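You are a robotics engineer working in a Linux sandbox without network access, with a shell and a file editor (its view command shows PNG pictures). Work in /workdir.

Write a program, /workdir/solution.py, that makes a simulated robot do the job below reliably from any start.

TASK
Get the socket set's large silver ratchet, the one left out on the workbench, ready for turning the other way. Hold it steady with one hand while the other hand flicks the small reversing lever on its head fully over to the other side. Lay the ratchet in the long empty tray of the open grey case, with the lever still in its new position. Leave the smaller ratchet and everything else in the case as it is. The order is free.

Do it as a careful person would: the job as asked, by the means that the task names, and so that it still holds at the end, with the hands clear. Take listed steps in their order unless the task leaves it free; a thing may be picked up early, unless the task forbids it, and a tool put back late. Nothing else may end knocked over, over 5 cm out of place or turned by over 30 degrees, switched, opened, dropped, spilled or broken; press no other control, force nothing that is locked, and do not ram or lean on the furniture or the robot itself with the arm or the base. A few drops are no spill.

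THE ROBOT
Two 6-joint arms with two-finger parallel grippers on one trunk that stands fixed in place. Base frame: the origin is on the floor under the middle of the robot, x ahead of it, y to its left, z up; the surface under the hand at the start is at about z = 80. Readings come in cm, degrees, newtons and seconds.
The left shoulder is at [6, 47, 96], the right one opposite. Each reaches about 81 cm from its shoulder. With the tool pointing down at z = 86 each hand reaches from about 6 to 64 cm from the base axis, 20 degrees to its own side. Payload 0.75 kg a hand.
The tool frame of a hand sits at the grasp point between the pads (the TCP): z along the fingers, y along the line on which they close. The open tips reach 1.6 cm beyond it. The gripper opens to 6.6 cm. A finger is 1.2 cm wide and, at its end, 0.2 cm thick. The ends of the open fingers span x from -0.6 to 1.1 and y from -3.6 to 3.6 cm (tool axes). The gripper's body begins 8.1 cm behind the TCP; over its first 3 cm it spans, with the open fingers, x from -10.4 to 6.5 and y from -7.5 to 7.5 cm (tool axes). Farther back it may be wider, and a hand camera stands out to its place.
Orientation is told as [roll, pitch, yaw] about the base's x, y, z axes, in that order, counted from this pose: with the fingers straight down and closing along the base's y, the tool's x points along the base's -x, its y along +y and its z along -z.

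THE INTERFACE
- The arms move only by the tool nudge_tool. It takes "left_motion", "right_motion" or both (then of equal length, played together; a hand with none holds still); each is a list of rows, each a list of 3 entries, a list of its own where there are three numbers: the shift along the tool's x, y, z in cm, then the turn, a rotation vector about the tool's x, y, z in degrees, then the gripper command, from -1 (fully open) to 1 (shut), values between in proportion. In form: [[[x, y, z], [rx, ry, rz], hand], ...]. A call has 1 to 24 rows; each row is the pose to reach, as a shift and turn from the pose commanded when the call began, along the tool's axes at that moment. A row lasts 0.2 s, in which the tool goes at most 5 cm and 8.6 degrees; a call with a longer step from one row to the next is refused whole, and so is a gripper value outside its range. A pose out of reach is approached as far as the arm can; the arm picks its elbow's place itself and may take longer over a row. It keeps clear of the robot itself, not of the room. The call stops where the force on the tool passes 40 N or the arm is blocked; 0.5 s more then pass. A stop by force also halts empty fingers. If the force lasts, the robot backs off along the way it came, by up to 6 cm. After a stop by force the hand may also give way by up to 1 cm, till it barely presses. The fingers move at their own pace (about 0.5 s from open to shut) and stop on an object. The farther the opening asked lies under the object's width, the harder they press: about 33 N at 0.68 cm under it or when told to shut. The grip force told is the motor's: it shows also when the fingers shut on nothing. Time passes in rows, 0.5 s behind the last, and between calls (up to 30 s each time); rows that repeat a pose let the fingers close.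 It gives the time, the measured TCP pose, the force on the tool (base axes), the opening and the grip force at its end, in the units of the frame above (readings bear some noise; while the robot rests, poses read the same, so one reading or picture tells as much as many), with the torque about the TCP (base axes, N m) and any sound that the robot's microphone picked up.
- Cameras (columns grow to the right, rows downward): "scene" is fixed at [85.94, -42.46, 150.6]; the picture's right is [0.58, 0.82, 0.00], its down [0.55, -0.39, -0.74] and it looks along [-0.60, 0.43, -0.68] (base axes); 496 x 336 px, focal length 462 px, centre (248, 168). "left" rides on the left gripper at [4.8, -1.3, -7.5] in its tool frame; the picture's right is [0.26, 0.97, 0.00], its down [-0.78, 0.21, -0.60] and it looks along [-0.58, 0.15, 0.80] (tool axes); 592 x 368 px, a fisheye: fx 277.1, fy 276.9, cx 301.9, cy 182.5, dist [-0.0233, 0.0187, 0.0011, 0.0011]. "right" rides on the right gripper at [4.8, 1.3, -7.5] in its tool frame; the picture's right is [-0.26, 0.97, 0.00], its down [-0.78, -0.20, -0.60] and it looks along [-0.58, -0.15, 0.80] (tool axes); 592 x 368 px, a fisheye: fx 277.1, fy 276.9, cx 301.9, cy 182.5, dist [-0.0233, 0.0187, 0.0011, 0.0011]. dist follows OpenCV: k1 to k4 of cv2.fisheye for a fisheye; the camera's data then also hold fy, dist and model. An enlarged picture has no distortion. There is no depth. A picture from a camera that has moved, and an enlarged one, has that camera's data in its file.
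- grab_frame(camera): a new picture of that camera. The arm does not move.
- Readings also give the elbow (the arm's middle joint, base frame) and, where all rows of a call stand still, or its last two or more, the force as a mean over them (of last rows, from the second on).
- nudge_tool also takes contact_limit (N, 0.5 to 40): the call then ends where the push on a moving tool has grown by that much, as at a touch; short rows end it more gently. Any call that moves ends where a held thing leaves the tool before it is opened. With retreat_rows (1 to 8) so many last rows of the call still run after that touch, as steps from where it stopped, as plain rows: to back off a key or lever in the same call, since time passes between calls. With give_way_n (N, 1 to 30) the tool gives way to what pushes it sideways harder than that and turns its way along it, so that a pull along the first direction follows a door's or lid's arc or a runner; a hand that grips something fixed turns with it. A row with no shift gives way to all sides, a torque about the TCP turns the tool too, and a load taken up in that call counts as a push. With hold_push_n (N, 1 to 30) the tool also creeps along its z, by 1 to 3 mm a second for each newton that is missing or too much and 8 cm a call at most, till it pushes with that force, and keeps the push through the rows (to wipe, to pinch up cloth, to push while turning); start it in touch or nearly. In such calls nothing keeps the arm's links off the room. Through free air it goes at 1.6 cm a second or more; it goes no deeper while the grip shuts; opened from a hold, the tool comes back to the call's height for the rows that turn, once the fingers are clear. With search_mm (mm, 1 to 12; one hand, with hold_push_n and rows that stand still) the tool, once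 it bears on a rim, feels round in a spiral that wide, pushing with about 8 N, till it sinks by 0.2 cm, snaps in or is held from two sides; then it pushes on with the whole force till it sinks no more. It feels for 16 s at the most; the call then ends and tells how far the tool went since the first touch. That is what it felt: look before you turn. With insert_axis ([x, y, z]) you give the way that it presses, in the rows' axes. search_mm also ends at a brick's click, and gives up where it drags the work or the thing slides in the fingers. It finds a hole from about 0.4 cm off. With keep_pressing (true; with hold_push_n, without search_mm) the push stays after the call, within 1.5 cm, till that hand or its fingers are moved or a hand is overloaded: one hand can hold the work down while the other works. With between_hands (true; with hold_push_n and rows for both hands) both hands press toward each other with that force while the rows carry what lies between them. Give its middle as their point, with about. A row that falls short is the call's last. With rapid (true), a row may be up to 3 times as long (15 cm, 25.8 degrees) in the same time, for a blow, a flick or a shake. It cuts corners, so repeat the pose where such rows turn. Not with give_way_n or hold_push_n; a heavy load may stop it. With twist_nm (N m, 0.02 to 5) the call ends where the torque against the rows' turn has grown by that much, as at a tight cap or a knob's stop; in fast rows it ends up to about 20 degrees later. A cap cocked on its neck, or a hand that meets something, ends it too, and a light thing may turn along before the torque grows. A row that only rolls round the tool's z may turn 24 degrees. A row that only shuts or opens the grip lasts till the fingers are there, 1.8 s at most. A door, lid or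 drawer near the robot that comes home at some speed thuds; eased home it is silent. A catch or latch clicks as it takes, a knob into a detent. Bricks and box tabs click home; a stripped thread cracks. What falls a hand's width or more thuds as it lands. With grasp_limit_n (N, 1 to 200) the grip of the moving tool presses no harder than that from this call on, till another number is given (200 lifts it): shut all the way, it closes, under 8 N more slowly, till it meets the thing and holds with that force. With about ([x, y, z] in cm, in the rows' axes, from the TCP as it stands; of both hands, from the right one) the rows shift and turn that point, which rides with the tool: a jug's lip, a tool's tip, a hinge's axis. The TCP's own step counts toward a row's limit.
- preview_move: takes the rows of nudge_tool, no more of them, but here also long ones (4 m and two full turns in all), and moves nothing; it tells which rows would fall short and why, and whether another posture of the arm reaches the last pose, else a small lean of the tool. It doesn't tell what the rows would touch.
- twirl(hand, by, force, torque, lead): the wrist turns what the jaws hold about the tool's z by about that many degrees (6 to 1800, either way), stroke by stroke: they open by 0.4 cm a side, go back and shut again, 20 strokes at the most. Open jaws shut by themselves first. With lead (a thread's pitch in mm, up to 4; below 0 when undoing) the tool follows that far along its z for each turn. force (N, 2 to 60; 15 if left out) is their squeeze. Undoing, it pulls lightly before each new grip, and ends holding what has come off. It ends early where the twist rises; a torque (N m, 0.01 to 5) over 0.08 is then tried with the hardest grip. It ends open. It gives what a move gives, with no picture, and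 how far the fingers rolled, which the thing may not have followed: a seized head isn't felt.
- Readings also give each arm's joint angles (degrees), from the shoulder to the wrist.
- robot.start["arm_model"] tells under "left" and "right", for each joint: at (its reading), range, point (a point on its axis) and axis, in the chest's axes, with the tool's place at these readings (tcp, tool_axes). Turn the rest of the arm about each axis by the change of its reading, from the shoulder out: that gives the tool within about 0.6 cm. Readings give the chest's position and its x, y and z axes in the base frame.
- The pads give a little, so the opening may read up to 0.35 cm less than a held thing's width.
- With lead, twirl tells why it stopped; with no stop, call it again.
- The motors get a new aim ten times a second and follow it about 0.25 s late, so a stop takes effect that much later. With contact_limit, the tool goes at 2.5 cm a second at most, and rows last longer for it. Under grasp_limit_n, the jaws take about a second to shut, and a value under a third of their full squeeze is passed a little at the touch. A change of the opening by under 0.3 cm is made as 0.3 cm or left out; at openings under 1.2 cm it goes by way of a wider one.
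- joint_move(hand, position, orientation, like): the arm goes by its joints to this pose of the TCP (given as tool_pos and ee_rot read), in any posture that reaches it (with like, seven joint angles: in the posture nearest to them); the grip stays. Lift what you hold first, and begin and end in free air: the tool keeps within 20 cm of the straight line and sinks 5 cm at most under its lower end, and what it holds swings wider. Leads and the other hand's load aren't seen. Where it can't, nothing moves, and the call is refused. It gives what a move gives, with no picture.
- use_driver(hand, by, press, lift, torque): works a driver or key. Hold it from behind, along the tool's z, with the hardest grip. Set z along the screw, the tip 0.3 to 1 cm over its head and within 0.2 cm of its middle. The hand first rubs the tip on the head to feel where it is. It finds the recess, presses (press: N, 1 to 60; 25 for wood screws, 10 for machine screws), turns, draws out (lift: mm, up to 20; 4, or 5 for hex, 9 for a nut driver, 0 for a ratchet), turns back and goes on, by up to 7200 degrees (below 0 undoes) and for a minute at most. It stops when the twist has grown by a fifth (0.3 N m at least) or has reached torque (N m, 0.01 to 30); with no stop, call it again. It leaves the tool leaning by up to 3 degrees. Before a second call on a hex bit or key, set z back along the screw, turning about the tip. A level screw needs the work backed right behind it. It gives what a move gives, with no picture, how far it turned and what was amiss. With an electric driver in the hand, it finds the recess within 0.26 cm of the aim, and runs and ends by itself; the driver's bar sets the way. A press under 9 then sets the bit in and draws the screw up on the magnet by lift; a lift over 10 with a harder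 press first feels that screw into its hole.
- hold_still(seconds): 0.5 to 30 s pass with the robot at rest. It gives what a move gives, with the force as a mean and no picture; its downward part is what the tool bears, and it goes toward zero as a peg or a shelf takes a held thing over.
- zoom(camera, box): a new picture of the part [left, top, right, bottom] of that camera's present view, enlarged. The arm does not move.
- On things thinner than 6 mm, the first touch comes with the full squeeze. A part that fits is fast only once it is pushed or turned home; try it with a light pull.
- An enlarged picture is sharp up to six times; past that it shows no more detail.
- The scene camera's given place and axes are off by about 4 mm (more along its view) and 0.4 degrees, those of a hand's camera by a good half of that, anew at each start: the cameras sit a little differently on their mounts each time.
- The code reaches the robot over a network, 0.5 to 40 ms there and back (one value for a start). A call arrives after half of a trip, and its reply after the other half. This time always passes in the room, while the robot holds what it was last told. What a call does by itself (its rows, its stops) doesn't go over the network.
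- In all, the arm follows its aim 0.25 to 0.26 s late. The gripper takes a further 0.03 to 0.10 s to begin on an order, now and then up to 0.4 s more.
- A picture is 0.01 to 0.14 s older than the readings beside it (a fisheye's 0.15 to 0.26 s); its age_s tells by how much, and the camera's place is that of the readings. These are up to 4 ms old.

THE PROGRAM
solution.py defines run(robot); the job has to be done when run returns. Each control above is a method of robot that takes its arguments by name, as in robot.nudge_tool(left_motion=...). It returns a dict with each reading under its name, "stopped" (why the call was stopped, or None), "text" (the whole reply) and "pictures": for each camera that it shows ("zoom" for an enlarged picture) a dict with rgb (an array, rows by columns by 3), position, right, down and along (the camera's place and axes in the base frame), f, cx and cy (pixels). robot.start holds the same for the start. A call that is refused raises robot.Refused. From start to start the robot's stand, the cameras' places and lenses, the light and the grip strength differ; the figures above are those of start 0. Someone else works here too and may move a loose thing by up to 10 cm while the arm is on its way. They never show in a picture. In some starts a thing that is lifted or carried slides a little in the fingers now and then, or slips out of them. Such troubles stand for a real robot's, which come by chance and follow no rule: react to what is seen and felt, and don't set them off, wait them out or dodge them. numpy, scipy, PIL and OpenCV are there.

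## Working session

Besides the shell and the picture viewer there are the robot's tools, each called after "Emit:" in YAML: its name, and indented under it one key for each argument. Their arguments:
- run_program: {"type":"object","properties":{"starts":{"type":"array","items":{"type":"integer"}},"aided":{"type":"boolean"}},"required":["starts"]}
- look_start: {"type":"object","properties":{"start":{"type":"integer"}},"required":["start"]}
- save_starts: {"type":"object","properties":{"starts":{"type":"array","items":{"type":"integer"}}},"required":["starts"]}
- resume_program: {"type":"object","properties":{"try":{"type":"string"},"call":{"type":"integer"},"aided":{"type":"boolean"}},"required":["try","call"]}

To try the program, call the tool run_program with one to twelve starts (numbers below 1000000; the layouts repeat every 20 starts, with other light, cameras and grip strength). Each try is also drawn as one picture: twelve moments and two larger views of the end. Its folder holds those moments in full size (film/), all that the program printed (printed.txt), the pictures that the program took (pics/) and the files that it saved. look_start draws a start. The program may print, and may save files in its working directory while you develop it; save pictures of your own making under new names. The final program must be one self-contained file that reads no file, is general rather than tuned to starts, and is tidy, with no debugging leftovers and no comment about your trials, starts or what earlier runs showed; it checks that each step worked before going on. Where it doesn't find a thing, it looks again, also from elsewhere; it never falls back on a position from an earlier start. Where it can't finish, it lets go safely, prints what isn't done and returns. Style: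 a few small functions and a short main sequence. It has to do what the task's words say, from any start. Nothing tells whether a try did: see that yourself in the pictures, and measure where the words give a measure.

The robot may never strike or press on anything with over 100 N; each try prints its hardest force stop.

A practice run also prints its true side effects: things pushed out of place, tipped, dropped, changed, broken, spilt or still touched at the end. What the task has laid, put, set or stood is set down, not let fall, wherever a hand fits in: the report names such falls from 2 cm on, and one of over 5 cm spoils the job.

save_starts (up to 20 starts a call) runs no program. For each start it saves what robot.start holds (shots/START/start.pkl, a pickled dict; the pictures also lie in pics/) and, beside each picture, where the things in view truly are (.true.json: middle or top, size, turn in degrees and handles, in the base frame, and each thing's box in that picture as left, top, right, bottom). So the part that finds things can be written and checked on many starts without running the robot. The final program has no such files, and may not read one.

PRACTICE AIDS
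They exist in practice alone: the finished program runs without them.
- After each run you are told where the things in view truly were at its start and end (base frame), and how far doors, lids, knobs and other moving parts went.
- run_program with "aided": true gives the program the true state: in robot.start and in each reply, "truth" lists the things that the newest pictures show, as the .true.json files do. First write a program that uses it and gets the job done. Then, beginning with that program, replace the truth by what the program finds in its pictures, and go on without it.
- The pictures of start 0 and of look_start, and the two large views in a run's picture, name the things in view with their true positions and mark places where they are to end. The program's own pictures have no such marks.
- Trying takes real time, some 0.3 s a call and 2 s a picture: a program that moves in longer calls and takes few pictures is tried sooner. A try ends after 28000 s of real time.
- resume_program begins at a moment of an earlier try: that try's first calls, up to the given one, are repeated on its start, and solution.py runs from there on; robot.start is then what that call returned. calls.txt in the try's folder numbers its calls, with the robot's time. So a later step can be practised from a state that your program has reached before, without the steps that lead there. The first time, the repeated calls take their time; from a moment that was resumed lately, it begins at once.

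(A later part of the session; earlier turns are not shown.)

View /workdir/pics/m.png

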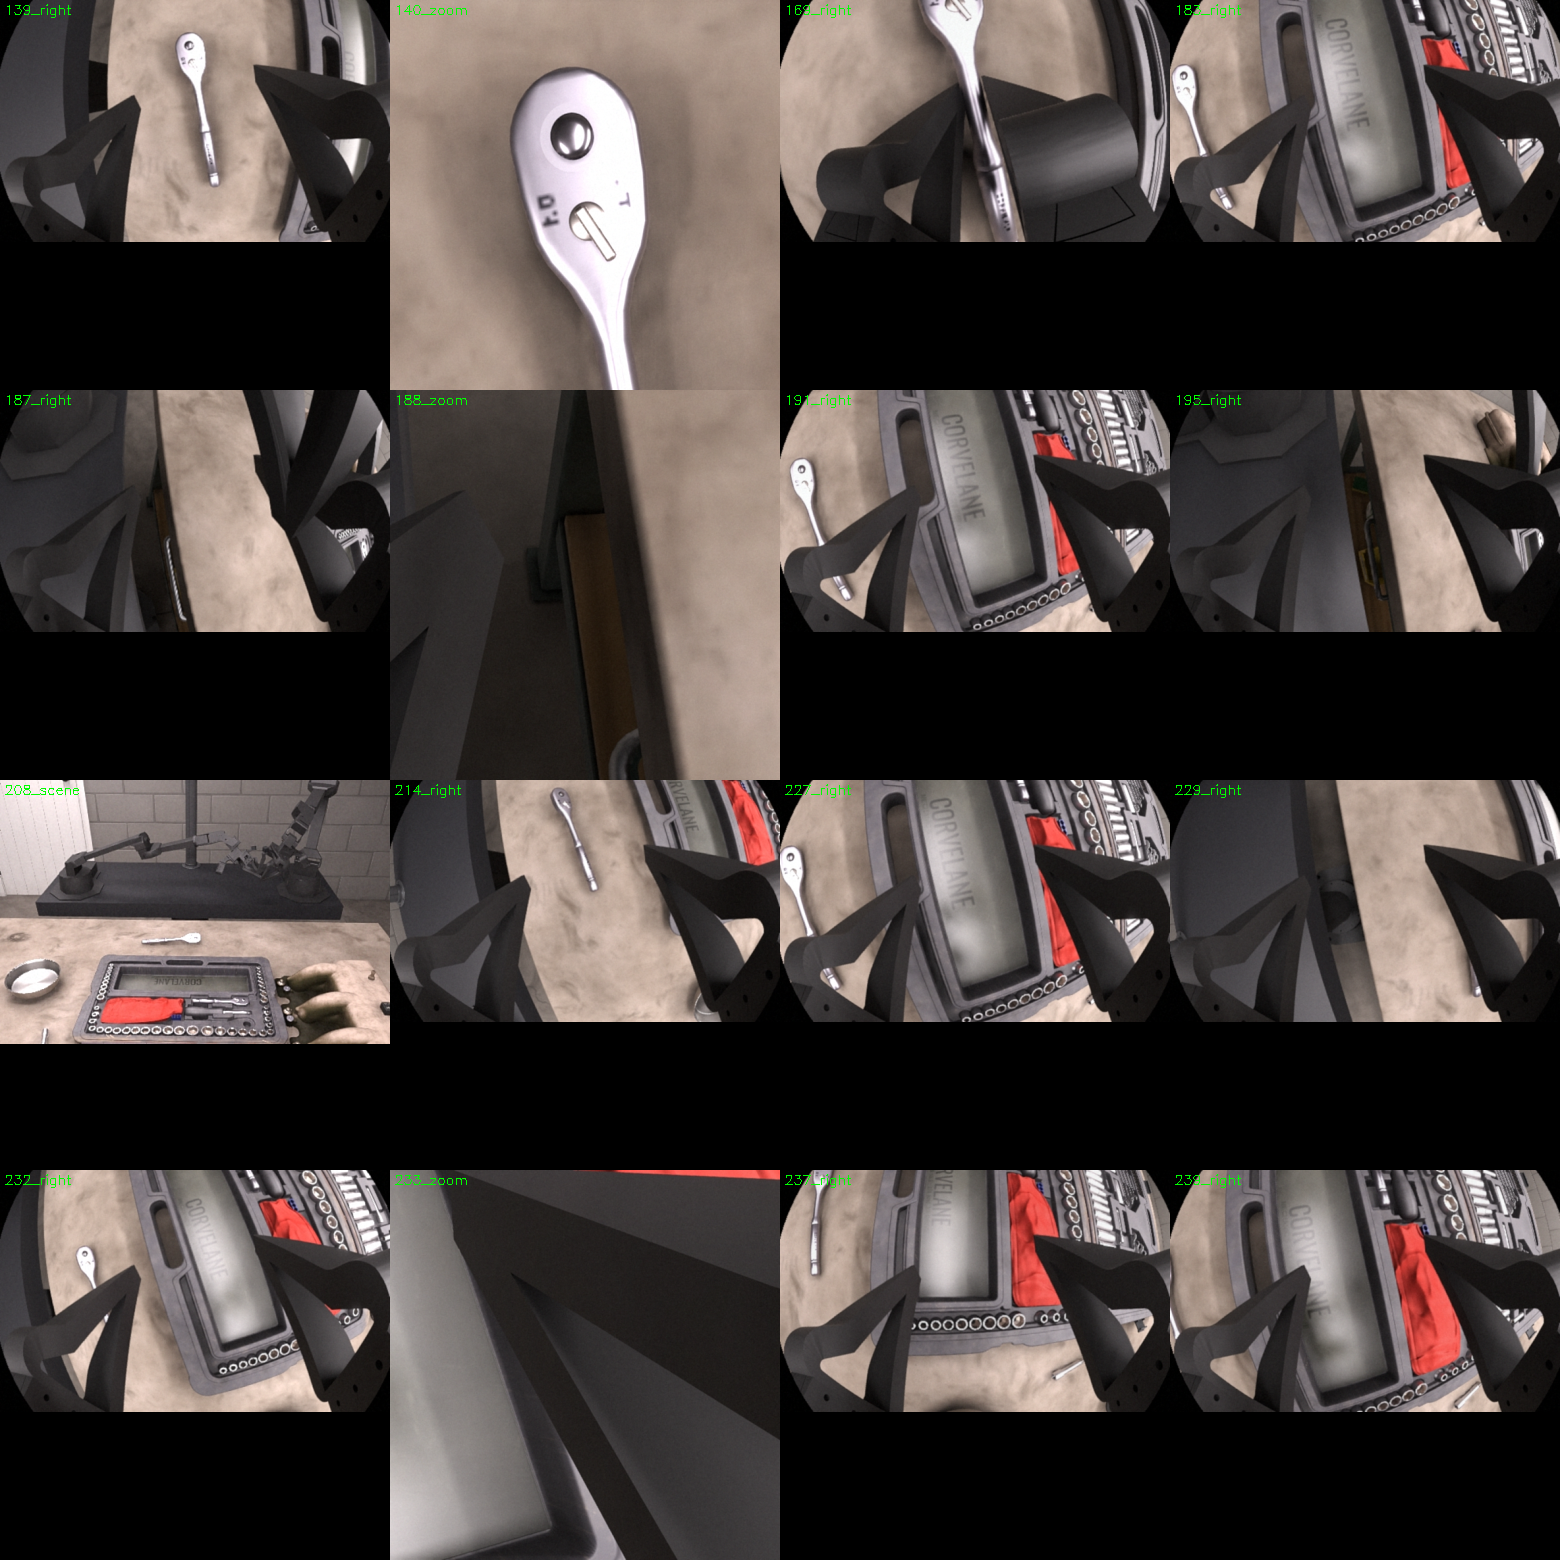

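```bash
cd /workdir/dev; sed -n 1,380p main.py
```

```text
"""Reverse the large ratchet and lay it in the long tray of the socket set's case.

One hand holds the ratchet by its neck on the bench. The other sets a fingertip beside the reversing lever and
sweeps it over by closing its gripper. Things are found by matching their outlines to the edges in the pictures.
Lengths are in cm, angles in degrees.
"""
from contextlib import suppress

import cv2
import numpy as np
from scipy.spatial.transform import Rotation

X, Y, Z = np.eye(3)
BENCH = 80.0
ATTEMPTS, STEPS, SWEEPS = 8, 8, 5

# The ratchet's frame: origin at the lever's pivot, x toward the handle, z out of the head's top.
HALF_WIDTHS = [(-2.15, 1.73), (-0.9, 1.66), (0.3, 1.52), (0.85, 1.29), (1.65, 0.88), (2.45, 0.59), (3.2, 0.51),
               (5.0, 0.51), (7.0, 0.51), (8.2, 0.76), (15.7, 0.76)]
MIDDLE = np.array([6.3, 0.0, -0.7])
HOLD_AT, CARRY_AT = 6.6, 5.1  # on the neck: clear of the other hand, and at the point of balance
MIDDLE_HEIGHT, SLOPE = 1.3, 3.3  # as it lies on its square drive and its handle's end
RESTING_ROLLS = (0, 46, -46, 90, -90, 180)  # about its handle, from lever up
LEVER_THROW = 24

# The tray's frame: origin in the middle of its opening, x along it to the right, y toward the case's hinge.
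RIM_HEIGHT, TRAY_DEPTH, CASE_FRONT, CASE_SIDE = 3.9, 3.1, -10.7, 25.5

# The hands.
OPEN, SWEEP_FROM, SWEEP_TO = 6.6, 5.4, 2.2
PAD = np.array([0.15, 0.0, 0.75])  # where the neck lies between the fingers
SKID = 0.015  # of a rolled hand's fingertip as it meets the bench, for each degree of roll
CLEARANCE, TRAY_SHIFT = 2.0, 5.5
RIGHTING_ROLLS = (19, -25)  # from the one to the other, the hand takes the ratchet to its next resting roll
LEAN = 30  # away from each other, so that both hands fit
WRIST_LENGTH, EASY_REACH, FULL_REACH = 20.0, 57.8, 59.7


class Trouble(Exception):
    """A step did not work."""


def require(condition, trouble):
    if not condition:
        raise Trouble(trouble)


# ---------------------------------------------------------------- geometry

def turn(axis, degrees):
    return Rotation.from_rotvec(np.multiply(axis, degrees), degrees=True).as_matrix()


def rotation_vector(matrix):
    return Rotation.from_matrix(matrix).as_rotvec(degrees=True)


class Frame:
    """A place and its axes; `@` takes points or frames from inside it to the outside."""

    def __init__(self, pos, axes=np.eye(3)):
        self.pos, self.axes = np.array(pos, float), axes
        self.yaw = np.degrees(np.arctan2(axes[1, 0], axes[0, 0]))

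    def __matmul__(self, other):
        if isinstance(other, Frame):
            return Frame(self @ other.pos, self.axes @ other.axes)
        return self.pos + np.asarray(other) @ self.axes.T

    def __add__(self, shift):
        return Frame(self.pos + shift, self.axes)

    def inverse(self):
        return Frame(-self.pos @ self.axes, self.axes.T)

    def at_height(self, z):
        return self + (z - self.pos[2]) * Z


def lying(middle, yaw):
    """The frame of a ratchet that lies lever up."""
    return Frame(middle, turn(Z, yaw) @ turn(Y, SLOPE)) @ Frame(-MIDDLE)


def hand_at(point, yaw, roll=0, tool_point=(0, 0, 0)):
    """The pose that has `tool_point` at `point`, with the wrist leaning toward `yaw` and rolled about that line."""
    return Frame(point, turn(Z, yaw) @ turn(X, roll) @ turn(Y, LEAN + 180)) @ Frame(tool_point).inverse()


# ---------------------------------------------------------------- outlines

def arc(x, radius, z, first=0, last=360):
    angles = np.radians(np.linspace(first, last, 25))
    return np.c_[x + radius * np.cos(angles), radius * np.sin(angles), np.full(25, z)]


def box(x0, x1, y0, y1):
    return [(x0, y0, 0), (x1, y0, 0), (x1, y1, 0), (x0, y1, 0), (x0, y0, 0)]


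def mirrored(line):
    return [np.array(line), np.array(line) * [1, -1, 1]]


def rolled_head(roll):
    """The head's outline about the handle's axis as it shows from above when rolled; its marks count threefold."""
    cos, sin = np.cos(np.radians(roll)), np.sin(np.radians(roll))
    x, y, _ = FLANK[:8].T
    flank = np.c_[x, 0.25 + (y - 0.25) * abs(cos) + np.interp(x, [0.5, 3.2], [0.37, 0.12]) * abs(sin), 0 * x]
    if cos > 0.3:
        marks = [arc(-2.15, 0.57, 0.65), arc(0, 0.5, 0.68, 70, 290)]  # the button and the lever's foot
    elif cos > -0.5:
        marks = [[(-2.62, 0, -0.85), (-2.62, 0, -1.85), (-1.68, 0, -1.85), (-1.68, 0, -0.85)]]  # the square drive
    else:
        marks = [arc(-2.15, 1.4, -0.62), box(-2.6, -1.7, -0.45, 0.45) - 1.85 * Z]  # its plate and its end
    return mirrored(flank) + 3 * [line @ turn(X, roll).T for line in marks]


def finger_lines(width):
    tip = [(0.92, 0.9, 0.1), (0.65, 0.17, 1.6), (0.65, 0, 1.6), (-0.35, 0, 1.6), (-0.54, 0, 0.1)]
    return mirrored(tip + Y * width / 2)


FLANK = np.array([(x, y, np.interp(x, [0.5, 3.0], [-0.4, -0.7])) for x, y in HALF_WIDTHS])
NOSE = [arc(-2.15, 1.73, -0.4, 90, 270), arc(-2.15, 0.57, 0.05)]
RATCHET = mirrored(FLANK) + NOSE + [arc(15.7, 0.76, -0.7, -90, 90)]
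HEAD = mirrored(FLANK[:8]) + NOSE + [arc(0, 0.5, 0, 70, 290)]
AROUND_RATCHET = mirrored([(-4.8, 0, 0), (-3.9, 2.3, 0), (0.5, 2.5, 0), (3.5, 1.5, 0), (17.4, 1.6, 0), (17.4, 0, 0)])
AROUND_HEAD = mirrored([(-4.6, 0, 0), (-3.9, 1.6, 0), (-2.2, 2.3, 0), (0.5, 2.1, 0), (3.5, 1.1, 0)])
SLOT = np.vstack([arc(4.25, 1.35, 0, -90, 90), arc(-4.25, 1.35, 0, 90, 270), [(4.25, -1.35, 0)]]) - 7.3 * Y
CASE = [box(-19.1, 19.1, -5, 5), SLOT, [(-23, CASE_FRONT, 0), (23, CASE_FRONT, 0)],
        *([(side, 5, 0), (side, -8.5, 0)] for side in (-CASE_SIDE, CASE_SIDE))]
PLAIN_IN_CASE = [box(-15, -11, -1, 2), box(10, 14, -1, 2), [(-22, -9.6, 0), (22, -9.6, 0)]]


def dotted(lines, spacing):
    """Evenly spaced points on polylines, and the lines' directions there."""
    points, tangents = [], []
    for line in map(np.asarray, lines):
        steps = np.diff(line, axis=0)
        ends = np.r_[0, np.cumsum(np.linalg.norm(steps, axis=1))]
        at = np.arange(spacing / 2, ends[-1], spacing)
        k = np.searchsorted(ends, at) - 1
        tangents.append(steps[k] / np.diff(ends)[k, None])
        points.append(line[k] + tangents[-1] * (at - ends[k])[:, None])
    return np.vstack(points), np.vstack(tangents)


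# ---------------------------------------------------------------- seeing

def project(pic, points):
    """The pixels of points; NaN where the picture does not show them."""
    rays = (points - pic["position"]) @ np.array([pic["right"], pic["down"], pic["along"]]).T
    aside = np.hypot(rays[..., 0], rays[..., 1]) + 1e-9
    angle = np.arctan2(aside, rays[..., 2])
    radius = angle * np.polyval([*pic["dist"][::-1], 1], angle**2) if pic.get("model") == "fisheye" else np.tan(angle)
    pixels = rays[..., :2] * (radius / aside)[..., None] * [pic["f"], pic.get("fy", pic["f"])] + [pic["cx"], pic["cy"]]
    shown = (angle < 1.0) & (pixels > 1).all(-1) & (pixels < np.array(pic["rgb"].shape[1::-1]) - 1).all(-1)
    return np.where(shown[..., None], pixels, np.nan)


def carried(pic, frame):
    """The picture with its camera's place and axes taken from inside `frame` to the outside."""
    axes = {name: frame.axes @ pic[name] for name in ("right", "down", "along")}
    return {**pic, **axes, "position": frame @ pic["position"]}


def colours(pic, grid):
    """Log brightness, blueness and greenness at a grid of points."""
    r, g, b = cv2.split(np.log(cv2.GaussianBlur(pic["rgb"].astype(np.float32), (0, 0), 0.8) + 30))
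    pixels = project(pic, grid).astype(np.float32) - 0.5
    values = cv2.remap(cv2.merge([(r + g + b) / 3, 2 * (b - r), 2 * g - r - b]), np.nan_to_num(pixels), None, 1)
    return np.where(np.isnan(pixels[..., :1]), np.float32("nan"), values)


def edges(image):
    """Cosine and sine of twice the edges' direction, and their strength, all limited to 1."""
    gx, gy = (np.nan_to_num(cv2.Sobel(image, cv2.CV_32F, *order, scale=0.125)) for order in ((1, 0), (0, 1)))
    xx, yy, xy = (gx * gx).sum(2), (gy * gy).sum(2), (gx * gy).sum(2)
    return [cv2.GaussianBlur(part / (xx + yy + 0.04**2), (0, 0), 0.8) for part in (yy - xx, -2 * xy, xx + yy)]


def search(pic, lines, plain, centre, span, yaws, cell, allowed=lambda places: True):
    """Score, place and yaw of the level pose with the most edges on `lines` and the fewest on `plain`."""
    (points, tangents), (blanks, _) = dotted(lines, cell / 2), dotted(plain, cell / 2)
    margin = int(np.linalg.norm(np.vstack([points, blanks]), axis=1).max() / cell) + 2
    ticks = cell * np.arange(-int(span / cell) - margin, int(span / cell) + margin + 1)
    grid = centre + ticks[None, :, None] * X + ticks[:, None, None] * Y
    size, inner = (cv2.getOptimalDFTSize(len(ticks)),) * 2, (slice(margin, len(ticks) - margin),) * 2
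    spectra = [np.fft.rfft2(part, size) for part in edges(colours(pic, grid))]
    mask, found = allowed(grid[inner]), []
    for yaw in yaws:
        twice = 2 * (np.arctan2(tangents[:, 1], tangents[:, 0]) + np.radians(yaw))
        total = 0
        for spectrum, dots, weight in zip(spectra, (points, points, blanks), (np.cos(twice), np.sin(twice), -0.6)):
            kernel = np.zeros(size, np.float32)
            columns, rows, _ = np.rint(turn(Z, yaw) @ dots.T / cell).astype(int)
            np.add.at(kernel, (rows, columns), weight / len(dots))
            total = total + spectrum * np.fft.rfft2(kernel).conj()
        scores = np.fft.irfft2(total, size)[inner] * mask
        found.append((scores.max(), grid[inner].reshape(-1, 3)[scores.argmax()], yaw))
    return max(found, key=lambda match: match[0])


def fit(pic, lines, guess, doubt, first, last):
    """Pull an outline onto the edges within `first`, in the end `last` cm of it.

    `doubt` is how far the guess may be off along and about its own axes. Gives the frame and the share of the
    outline in view that lies on an edge.
    """
    points, tangents = dotted(lines, last / 2)
    offsets, prior, change, frame = np.linspace(-1, 1, 41), np.diag(np.power(doubt, -2.0)), np.zeros(6), guess
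    for width in np.geomspace(first, last, 10):
        dots = frame @ points
        normals = np.cross(tangents @ frame.axes.T, dots - pic["position"])
        normals /= np.linalg.norm(normals, axis=1, keepdims=True)
        profiles = colours(pic, dots[:, None] + normals[:, None] * width * offsets[:, None])
        slopes = np.nan_to_num((np.gradient(profiles, width * offsets, axis=1) ** 2).sum(2))
        votes = (slopes / (slopes + (0.15 / last) ** 2)) ** 2 * np.exp(-2 * offsets**2)
        misses = width * (votes @ offsets) / (votes.sum(1) + 1e-6)
        effects = np.c_[normals @ guess.axes, np.radians(np.cross(points, normals @ frame.axes))]
        weighted = effects.T * votes.max(1) * 25 / last**2 / len(points)
        change += np.linalg.solve(weighted @ effects + prior, weighted @ misses - prior @ change)
        frame = guess @ Frame(change[:3], turn(change[3:], 1))
    shown = ~np.isnan(profiles).any((1, 2))
    return frame, np.mean(votes.max(1)[shown] > 0.1) if shown.mean() > 0.3 else 0.0


def search_ratchet(pic, centre, span, yaws, cell, allowed=lambda places: True):
    lines, plain = ([line - MIDDLE for line in group] for group in (RATCHET, AROUND_RATCHET))
    score, middle, yaw = search(pic, lines, plain, centre, span, yaws, cell, allowed)
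    return lying(middle, yaw), score


def match_roll(pic, ratchet):
    """Which of its resting rolls the ratchet has, and its frame so rolled, from an enlarged picture of its head."""
    axis = ratchet @ Frame(MIDDLE * Z)
    _, y, z = axis.inverse() @ pic["position"]
    aside = np.degrees(np.arctan2(-y, z))
    view = axis @ Frame([0, 0, 0], turn(X, aside))
    pic = carried(pic, view.inverse())
    matches = {roll: search(pic, rolled_head(roll - aside), AROUND_HEAD, 0 * Z, 0.8, (-3, 0, 3), 0.04)
               for roll in RESTING_ROLLS}
    roll = max(matches, key=lambda roll: matches[roll][0])
    _, place, yaw = matches[roll]
    return roll, view @ Frame(place, turn(Z, yaw) @ turn(X, roll - aside)) @ Frame(-MIDDLE * Z)


def lever_angle(pic, ratchet):
    """The direction of the lever's long edges: the one along which a strip from the pivot is most sharply striped."""
    bar = np.linspace(-0.1, 1.15, 24)[:, None, None] * X + np.linspace(-0.35, 0.35, 29)[None, :, None] * Y + 0.2 * Z
    angles = np.arange(-36, 37, 2)
    strips = colours(pic, np.vstack([ratchet @ (bar @ turn(Z, angle).T) for angle in angles]))[..., 0]
    sharpness = np.linalg.norm(np.diff(strips.reshape(len(angles), *bar.shape[:2]).mean(1), 2), axis=1)
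    require(sharpness.max() > 3 * np.median(sharpness), "the lever cannot be made out")
    return angles[sharpness.argmax()]


# ---------------------------------------------------------------- moving

class Arm:
    """One arm.

    Its joints rest short of their command by a friction lag, which is learned and commanded on top. Its hand is
    truly turned by `skew` from how it reads; `tool`, all goals and all pictures are in the true axes.
    """

    JOINTS = [0, 1, 3, 4, 5, 6]
    USUAL_LAG = np.array([0.15, 0.8, 0.5, 0.15, 0.35, 0.2])

    def __init__(self, robot, side):
        self.robot, self.side, self.sign = robot, side, 1 if side == "left" else -1
        model, chest = robot.start["arm_model"][side], np.array(robot.start["chest position"])
        self.home, self.hinges = np.array(model["at"])[self.JOINTS], np.array(model["axis"])[self.JOINTS]
        self.pivots = np.array(model["point"])[self.JOINTS] + chest
        self.home_tool = Frame(model["tcp"] + chest, Rotation.from_matrix(np.array(model["tool_axes"]).T).as_matrix())
        self.skew = Frame([0, 0, 0])
        self.read(robot.start)
        self.command, self.opening = self.joints, OPEN
        self.lag_down, self.lag_up = -self.USUAL_LAG, self.USUAL_LAG

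    def read(self, reply):
        axes = Rotation.from_euler("xyz", reply[self.side + "_ee_rot"], degrees=True).as_matrix() @ turn(Y, 180)
        self.reading = Frame(reply[self.side + "_tool_pos"], axes)
        self.joints = self.solve(self.reading, np.array(reply[self.side + "_joint angles"])[self.JOINTS])
        self.width, self.squeeze = reply[self.side + "_gripper_width"], reply[self.side + "_gripper_force"]

    @property
    def tool(self):
        return self.reading @ self.skew

    def align(self, seen, true_axes):
        """Learn the skew from a frame just seen whose true axes are known; gives that frame as it truly lies."""
        in_hand = self.tool.inverse() @ seen
        self.skew = Frame([0, 0, 0], self.reading.axes.T @ true_axes @ in_hand.axes.T)
        return self.tool @ in_hand

    def forward(self, joints):
        """The tool's frame at these joint angles, and its motion for a degree of each joint."""
        link, pivots, hinges = Frame([0, 0, 0]), [], []
        for pivot, hinge, angle in zip(self.pivots, self.hinges, joints - self.home):
            pivots.append(link @ pivot)
            hinges.append(link.axes @ hinge)
            link = link @ Frame(pivot, turn(hinge, angle)) @ Frame(-pivot)
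        tool = link @ self.home_tool
        return tool, np.c_[np.radians(np.cross(hinges, tool.pos - pivots)), hinges].T

    def solve(self, goal, joints):
        for _ in range(25):
            tool, jacobian = self.forward(joints)
            miss = np.r_[goal.pos - tool.pos, rotation_vector(goal.axes @ tool.axes.T)]
            if np.abs(miss).max() < 1e-3:
                break
            step = np.linalg.solve(jacobian.T @ jacobian + 1e-5 * np.eye(6), jacobian.T @ miss)
            joints = joints + step * 10 / max(10, np.abs(step).max())
        return joints

    def reach(self, goal):
        return np.linalg.norm(goal @ self.skew.inverse() @ (-WRIST_LENGTH * Z) - self.pivots[1])

    def reachable(self, goal):
        """The goal, with the tool leaning outward as far as the arm's length calls for."""
        for _ in range(60):
            if self.reach(goal) <= FULL_REACH:
                return goal
            axis = np.cross(goal.axes @ Z, goal.pos - self.pivots[1])
            goal = Frame(goal.pos, turn(axis / np.linalg.norm(axis), 0.5) @ goal.axes)
        raise Trouble(f"the {self.side} arm does not reach far enough")

    def send(self, commands):
        origin, rows = self.forward(self.command)[0].inverse(), []
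        for command in commands:
            row = origin @ self.forward(command)[0]
            rows.append([row.pos.tolist(), rotation_vector(row.axes).tolist(), 1 - 2 * self.opening / OPEN])
        reply = self.robot.nudge_tool(**{self.side + "_motion": rows})
        self.read(reply)
        self.command = self.joints if reply["stopped"] or "out of reach" in reply["text"] else commands[-1]
        return reply

    def glide(self, goal, step):
        """Go straight toward the goal, easing in and out, by about `step` a row."""
        start, goal, joints = self.reading, goal @ self.skew.inverse(), self.joints
        swing = rotation_vector(goal.axes @ start.axes.T)
        count = int(max(np.linalg.norm(goal.pos - start.pos) / step, np.linalg.norm(swing) / 3.6)) + 1
        shares = np.arange(1, min(count, 23) + 1) / min(count, 23)
        before, lag, commands = joints, self.command - joints, []
        for share in (3 - 2 * shares) * shares**2 * min(1, 23 / count):
            waypoint = Frame(start.pos + share * (goal.pos - start.pos), turn(swing, share) @ start.axes)
            ahead = self.solve(waypoint, joints)
            rate, joints = ahead - joints, ahead
            lag = np.where(rate * count > 0.12, np.maximum(lag, 0.8 * self.lag_up), lag)
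            lag = np.where(rate * count < -0.12, np.minimum(lag, 0.8 * self.lag_down), lag)
            commands.append(joints + lag)
        reply = self.send(commands + commands[-1:])
        moved = ((self.joints - before) * np.sign(rate) > 0.3) & (not reply["stopped"])
        lag = np.clip(self.command - self.joints, -3 * self.USUAL_LAG, 3 * self.USUAL_LAG)
        self.lag_up = np.where(moved & (rate > 0), lag, self.lag_up)
        self.lag_down = np.where(moved & (rate < 0), lag, self.lag_down)

    def move(self, goal, step=2.0, within=0.7):
        goal = self.reachable(goal)
        for _ in range(4):
            self.glide(goal, step)
            require(self.opening > 0 or self.holds(), "the ratchet has slipped out of the hand")
            miss = np.linalg.norm(self.tool.pos - goal.pos)
            if miss < within and np.linalg.norm(rotation_vector(goal.axes @ self.tool.axes.T)) < 5:
                return
        require(miss < 1.2, f"the {self.side} hand does not get to its place")

    def touch_down(self, lowest, firmness=0.22, step=-0.15 * Z):
        """Sink in small steps; True once the hand falls behind them because it bears on something."""
        behind = 0.0
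        while behind < firmness and self.tool.pos[2] > lowest:
            height = self.tool.pos[2]
            self.glide(self.tool + step, step=1.0)
            behind = max(0.0, behind - 0.7 * step[2] - (height - self.tool.pos[2]))
        return behind >= firmness

    def relax(self, share=1.0):
        """Stop pushing: take each joint's command that share of the way to the middle of its friction band."""
```

```bash
cd /workdir/dev; sed -n 380,730p main.py
```

```text
        """Stop pushing: take each joint's command that share of the way to the middle of its friction band."""
        middle = self.joints + (self.lag_up + self.lag_down) / 2
        self.send([self.command + share * (middle - self.command)] * 2)

    def fingers(self, opening, command=None):
        self.opening = opening
        return self.send([self.command if command is None else command] * 3)

    def holds(self):
        return self.opening == 0 and 0.6 < self.width < 1.8

    def back_off(self, distance):
        self.move(self.tool @ Frame(-distance * Z), 1.0, within=1.0)

    def park(self):
        if self.tool.pos[2] < BENCH + 10:
            self.move(self.tool.at_height(BENCH + 12), within=2.0)
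        self.move(hand_at([26, 26 * self.sign, BENCH + 20], 90 * self.sign), within=2.0)

    def picture(self, around=None, radius=130):
        """A picture from the hand's camera, enlarged around a point if one is given."""
        if around is None:
            pic = self.robot.grab_frame(camera=self.side)["pictures"][self.side]
        else:
            lens = self.robot.start["pictures"][self.side]
            centre = project(lens, self.home_tool @ (self.tool.inverse() @ around))
            require(np.isfinite(centre).all(), "the ratchet is out of the camera's view")
            centre = np.clip(centre, radius, np.array(lens["rgb"].shape[1::-1]) - radius)
            corners = [int(value) for value in (*(centre - radius), *(centre + radius))]
            pic = self.robot.zoom(camera=self.side, box=corners)["pictures"]["zoom"]
        return carried(pic, self.tool @ self.reading.inverse())


# ---------------------------------------------------------------- finding

def spot_tray(pic):
    score, place, yaw = search(pic, CASE, PLAIN_IN_CASE, [55, 0, BENCH + RIM_HEIGHT], 35, range(-150, -29, 2), 0.3)
    require(score > 0.3, "the case's tray is not in view")
    return fit(pic, CASE, Frame(place, turn(Z, yaw)), [1, 1, 0.1, 0.1, 0.1, 2], 0.8, 0.4)[0]


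def see_tray(arm, tray):
    """The tray's frame as the hand sees it from above; as the tray is level, this also shows the hand's skew."""
    arm.move(hand_at(tray @ [6, -4, 10], tray.yaw, 20), within=2.0)
    pic = arm.picture()
    score, place, yaw = search(pic, CASE, PLAIN_IN_CASE, tray.pos, 4, tray.yaw + np.arange(-9, 10, 1.5), 0.2)
    seen, share = fit(pic, CASE, Frame(place, turn(Z, yaw)), [2, 2, 2, 4, 4, 4], 1.4, 0.2)
    require(score > 0.08 and share > 0.75, "the tray cannot be made out from above")
    return arm.align(seen, turn(Z, tray.yaw))


def see_ratchet(arm, ratchet, span, swing, least=0.22):
    """The ratchet's frame from a new picture of the hand's camera."""
    pic = arm.picture()
    ratchet, score = search_ratchet(pic, ratchet @ MIDDLE, span, ratchet.yaw + np.arange(-swing, swing + 1, 3), 0.12)
    ratchet, share = fit(pic, RATCHET, ratchet, [0.5, 0.5, 0.4, 0.5, 2, 3], 0.6, 0.15)
    require(score > least and share > 0.55, "the ratchet is not where it was seen")
    return ratchet


def look_down(arm, ratchet, roll):
    arm.move(holding(ratchet, CARRY_AT - 2, roll, 14), within=2.0)
    return see_ratchet(arm, ratchet, 12, 45, 0.3)


def find_ratchet(arm, tray, pic):
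    """Match the ratchet on the bench, in the tray and on the case's rim, and confirm it from above."""
    for height, length, near, far in ((-RIM_HEIGHT, 28, -34, -11.5), (-TRAY_DEPTH, 10, -4, 4), (0, 20, -11, 5)):
        def allowed(places):
            along, across, _ = np.moveaxis(tray.inverse() @ places, -1, 0)
            return (np.abs(along) < length) & (near < across) & (across < far)

        centre = tray @ [0, (near + far) / 2, height + MIDDLE_HEIGHT]
        ratchet, score = search_ratchet(pic, centre, length, range(-160, 1, 4), 0.25, allowed)
        if score > 0.22:
            with suppress(Trouble):
                return look_down(arm, ratchet, least_roll(arm, ratchet))
    raise Trouble("the ratchet is not in view")


def views(robot, arm):
    """Pictures of the bench: from the scene camera, then from the hand at several places."""
    yield robot.grab_frame(camera="scene")["pictures"]["scene"]
    for y in (-14, 0, -28):
        arm.move(hand_at([42, y, BENCH + 24], -90), within=2.0)
        yield arm.picture()


def survey(robot, arm):
    """The frames of the tray and of the ratchet, from as many views as it takes."""
    tray = None
    for pic in views(robot, arm):
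        with suppress(Trouble):
            tray = tray or see_tray(arm, spot_tray(pic))
            return tray, find_ratchet(arm, tray, pic)
    raise Trouble(f"the {'ratchet' if tray else 'tray'} is nowhere to be seen")


# ---------------------------------------------------------------- holding and carrying

def holding(ratchet, along, roll, above=0.0):
    """The hand's pose for a grip on the neck, or some way above that."""
    return hand_at(ratchet @ [along, 0, MIDDLE[2]], ratchet.yaw, roll, PAD + above * turn(Y, -LEAN) @ Z)


def least_roll(arm, *places):
    """How far the hand has to roll toward the robot to reach the ratchet at all these places."""
    for roll in range(0, 25, 3):
        if all(arm.reach(holding(place, CARRY_AT, roll, 2)) < EASY_REACH for place in places):
            break
    return roll


def see_held(arm, ratchet):
    require(arm.holds(), "the ratchet is not in the hand")
    return see_ratchet(arm, ratchet, 2.5, 6, 0.15)


def grasp(arm, ratchet, along, roll):
    """Go down by sight and then by touch, and grip the neck; gives the ratchet's frame as it is held."""
    for height in (9, 4):
        arm.move(holding(ratchet, along, roll, height), 1.2)
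        expected, ratchet = ratchet, see_ratchet(arm, ratchet, 12, 30)
        require(np.linalg.norm(ratchet @ MIDDLE - expected @ MIDDLE) < 2.5, "the ratchet has been moved")
    aim = ratchet @ Frame(-SKID * roll * Y)
    low, high = holding(aim, along, roll, -0.9), holding(aim, along, roll, 0.9 + abs(roll) / 50)
    arm.fingers(3.0)
    arm.move(high, 0.6, within=0.35)
    arm.fingers(2.0)
    require(arm.touch_down(low.pos[2], step=(low.pos - high.pos) / 12), "the fingers did not reach the bench")
    arm.relax()
    arm.fingers(0)
    arm.relax()
    return see_held(arm, ratchet)


def release(arm):
    arm.fingers(2.2)
    arm.back_off(4)
    arm.fingers(3.5)
    arm.back_off(3)
    arm.fingers(OPEN)


def transfer(arm, ratchet, goal, tray, rolls):
    """Pick the ratchet up, carry it clear of bench and case, and lay it down at `goal`.

    `rolls` are the hand's roll as it picks up and as it lays down.
    """
    over_case = any((tray.inverse() @ place @ MIDDLE)[1] > CASE_FRONT - 3 for place in (ratchet, goal))
    height = (tray.pos[2] if over_case else BENCH) + MIDDLE_HEIGHT + CLEARANCE
    ratchet = grasp(arm, ratchet, CARRY_AT, rolls[0])
    grip = ratchet.inverse() @ arm.tool
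    for place, roll in zip((ratchet, goal), rolls):
        above = (height - (place @ MIDDLE)[2]) / np.cos(np.radians(roll))
        arm.move(holding(place, CARRY_AT, roll, above), 1.2, within=0.5)
        grip = see_held(arm, arm.tool @ grip.inverse()).inverse() @ arm.tool
    arm.move(holding(goal, CARRY_AT, roll, 1.0 + abs(roll) / 50), 0.6, within=0.4)
    require(arm.touch_down(holding(goal, CARRY_AT, roll).pos[2] - 2.5, 0.35), "the ratchet did not come to rest")
    require(arm.holds(), "the ratchet has slipped out of the hand")
    arm.relax(0.5)
    release(arm)
    return look_down(arm, goal, least_roll(arm, goal))


def let_go(arm):
    """Set down what the hand may hold, open it and take it out of the way."""
    if arm.holds():
        arm.touch_down(BENCH, 0.6, -0.3 * Z)
        arm.relax()
    with suppress(Trouble):
        if arm.opening < 2.2:
            release(arm)
        arm.park()
    arm.fingers(OPEN)


# ---------------------------------------------------------------- the lever

class Lever:
    """The side at which the lever was first seen, and whether it was over at the other when last seen."""

    side, over = 0, False

    def note(self, angle):
        self.side = self.side or np.sign(angle)
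        self.over = -self.side * angle >= LEVER_THROW - 6


def flicking(spot, fingertip=1.6 * Z):
    """The flicking hand's pose with a fingertip at the frame `spot`, closing along its y."""
    return hand_at(spot.pos, spot.yaw + 180, 0, fingertip)


def beside_lever(side):
    """Where on the head a fingertip lands, turned so that it will meet the outer end of a lever at this side."""
    return Frame([0.68, 0.92 * side, 0.2], turn(Z, 10 * side))


def work_place(flicker, ratchet, tray):
    """The nearest place on the bench where the flicking hand has reach and room."""
    x, y, _ = tray.inverse() @ (ratchet @ MIDDLE)
    for shift in range(0, 40, 2):
        place = lying(tray @ [x - shift, min(y, CASE_FRONT - 12), MIDDLE_HEIGHT - RIM_HEIGHT], tray.yaw + 10)
        if all(flicker.reach(flicking(place @ beside_lever(side)) + 5 * Z) < EASY_REACH - 1.5 for side in (-1, 1)):
            break
    return place


def see_head(pic, ratchet):
    """The ratchet's frame from an enlarged picture of its head."""
    yaws = ratchet.yaw + np.arange(-12, 13, 4)
    matches = [search(pic, HEAD, AROUND_HEAD, ratchet.pos + (rise - 0.3) * Z, 4, yaws, 0.07) for rise in range(-2, 3)]
    score, place, yaw = max(matches, key=lambda match: match[0])
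    guess = Frame(place + 0.3 * Z, lying(place, yaw).axes)
    ratchet, share = fit(pic, HEAD, guess, [0.5, 0.5, 1.5, 0.5, 2, 4], 0.4, 0.15)
    require(score > 0.3 and share > 0.85, "the ratchet's head cannot be made out")
    return ratchet


def see_fingertip(arm, pic, side):
    """The low corner of one fingertip in the tool's frame, as the hand's camera sees it."""
    fingers, share = fit(pic, finger_lines(arm.width), arm.tool, [0.4, 0.4, 0.4, 0.1, 0.1, 0.1], 0.6, 0.1)
    require(share > 0.65, "the fingertips cannot be made out")
    return arm.tool.inverse() @ (fingers @ [-0.35, -side * arm.width / 2, 1.6])


def look_at_head(arm, ratchet):
    pic = arm.picture(arm.tool @ (2.5 * Z))
    return see_head(pic, ratchet), pic


def land_fingertip(arm, ratchet, spot, fingertip):
    """Lower a fingertip onto the head at `spot`; gives the ratchet's frame, and whether the tip sits there."""
    for height in (3.0, 1.4, 0.6):
        arm.glide(flicking(ratchet @ spot, fingertip) + height * Z, 0.6)
        ratchet, _ = look_at_head(arm, ratchet)
    landed = arm.touch_down(flicking(ratchet @ spot, fingertip).pos[2] - 0.7, 0.25)
    ratchet, pic = look_at_head(arm, ratchet)
    tip, eye = (ratchet @ spot).inverse() @ [arm.tool @ fingertip, pic["position"]]
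    on_head = tip + (tip - eye) * tip[2] / (eye[2] - tip[2])
    return ratchet, landed and abs(tip[2]) < 0.8 and np.abs(on_head).max() < 0.38


def sweep(arm, way):
    """Draw the fingertip along `way` until the lever clicks: by closing the gripper, then by moving the hand."""
    start, joints, command = arm.reading, arm.joints, arm.command
    for stroke in np.arange(0.4, 3.8, 0.3):
        opening = max(SWEEP_TO, SWEEP_FROM - 1.4 * stroke)
        aim = arm.solve(start + (stroke - (SWEEP_FROM - opening) / 2) * way, joints)
        reply = arm.fingers(opening, command + (aim - joints) + (aim - arm.joints))
        if "click" in str(reply.get("heard")) or reply["stopped"] or arm.squeeze > 10:
            break
    arm.relax()
    arm.fingers(arm.width + 1.0)


def look_at_lever(arm, ratchet, lever):
    """Note the lever's position from above the head; gives the ratchet's frame and the picture."""
    arm.fingers(SWEEP_FROM)
    arm.move(flicking(ratchet) + 5 * Z)
    ratchet, pic = look_at_head(arm, ratchet)
    lever.note(lever_angle(pic, ratchet))
    return ratchet, pic


def reverse_lever(holder, flicker, ratchet, lever):
    """Hold the ratchet on the bench with one hand while the other sweeps the lever over."""
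    held = grasp(holder, ratchet, HOLD_AT, 0)
    ratchet, pic = look_at_lever(flicker, held, lever)
    spot, fingertip, sweeps = beside_lever(lever.side), see_fingertip(flicker, pic, lever.side), 0
    while not lever.over:
        sweeps += 1
        require(sweeps <= SWEEPS, "the lever did not go over")
        require(holder.holds(), "the ratchet is not in the hand")
        ratchet, landed = land_fingertip(flicker, ratchet, spot, fingertip)
        if landed:
            sweep(flicker, (ratchet @ spot).axes @ (-lever.side * Y))
        flicker.move(flicker.tool + 3 * Z, 1.0, within=1.0)
        ratchet, _ = look_at_lever(flicker, ratchet, lever)
    flicker.park()
    release(holder)
    return look_down(holder, held, 0)


# ---------------------------------------------------------------- the job

def inspect(arm, ratchet, lever):
    """How far the ratchet lies rolled; once the lever is over, also looks whether it has stayed so."""
    pic = arm.picture(ratchet.pos, 60)
    roll, ratchet = match_roll(pic, ratchet)
    if lever.over:
        try:
            require(abs(roll) < 60, "the lever is out of sight")
            lever.note(lever_angle(pic, ratchet))
        except Trouble as trouble:
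            print(f"As the ratchet lies now, {trouble}; it was over when last seen.")
    return roll


def in_tray(ratchet, tray):
    ends = tray.inverse() @ ratchet @ [(-3.9, 0, 0), (16.4, 0, 0)]
    return (np.abs(ends[:, :2]) < [19, 4.5]).all() and (ends[:, 2] < 0.5).all()


def lay_in_tray(arm, ratchet, tray):
    goal = lying(tray @ [TRAY_SHIFT, 0, MIDDLE_HEIGHT - TRAY_DEPTH], tray.yaw)
    roll = least_roll(arm, ratchet, goal)
    return transfer(arm, look_down(arm, ratchet, roll), goal, tray, (roll, roll))


def do_job(robot, holder, flicker, lever, any_side_up):
    """Look at the ratchet and take the step that is due, until it lies in the tray with its lever over."""
    tray, ratchet = survey(robot, holder)
    for _ in range(STEPS):
        roll, place = inspect(holder, ratchet, lever), work_place(flicker, ratchet, tray)
        if lever.over and in_tray(ratchet, tray):
            return
        if lever.over and (roll in (0, 180) or any_side_up):
            tray = see_tray(holder, tray)
            ratchet = lay_in_tray(holder, ratchet, tray)
        elif np.linalg.norm(place.pos - ratchet.pos) > 3 or abs(place.yaw - ratchet.yaw) > 12:
            ratchet = transfer(holder, ratchet, place, tray, [least_roll(holder, ratchet, place)] * 2)
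        elif roll != 0:
            require(roll != 180, "the ratchet lies upside down")
            ratchet = transfer(holder, ratchet, place, tray, RIGHTING_ROLLS[::np.sign(roll)])
        else:
            ratchet = reverse_lever(holder, flicker, ratchet, lever)
    raise Trouble("the ratchet does not come to lie as it should")


def run(robot):
    holder, flicker, lever = Arm(robot, "right"), Arm(robot, "left"), Lever()
    for attempt in range(ATTEMPTS):
        try:
            let_go(flicker)
            let_go(holder)
            do_job(robot, holder, flicker, lever, any_side_up=attempt >= ATTEMPTS / 2)
            print("Done: the lever is reversed and the ratchet lies in the tray.")
            break
        except (Trouble, robot.Refused) as trouble:
            print("A step failed:", trouble)
    else:
        print("Not done:", "laying the ratchet in the tray." if lever.over else "the lever and the tray.")
    for arm in (flicker, holder):
        with suppress(robot.Refused):
            let_go(arm)
```

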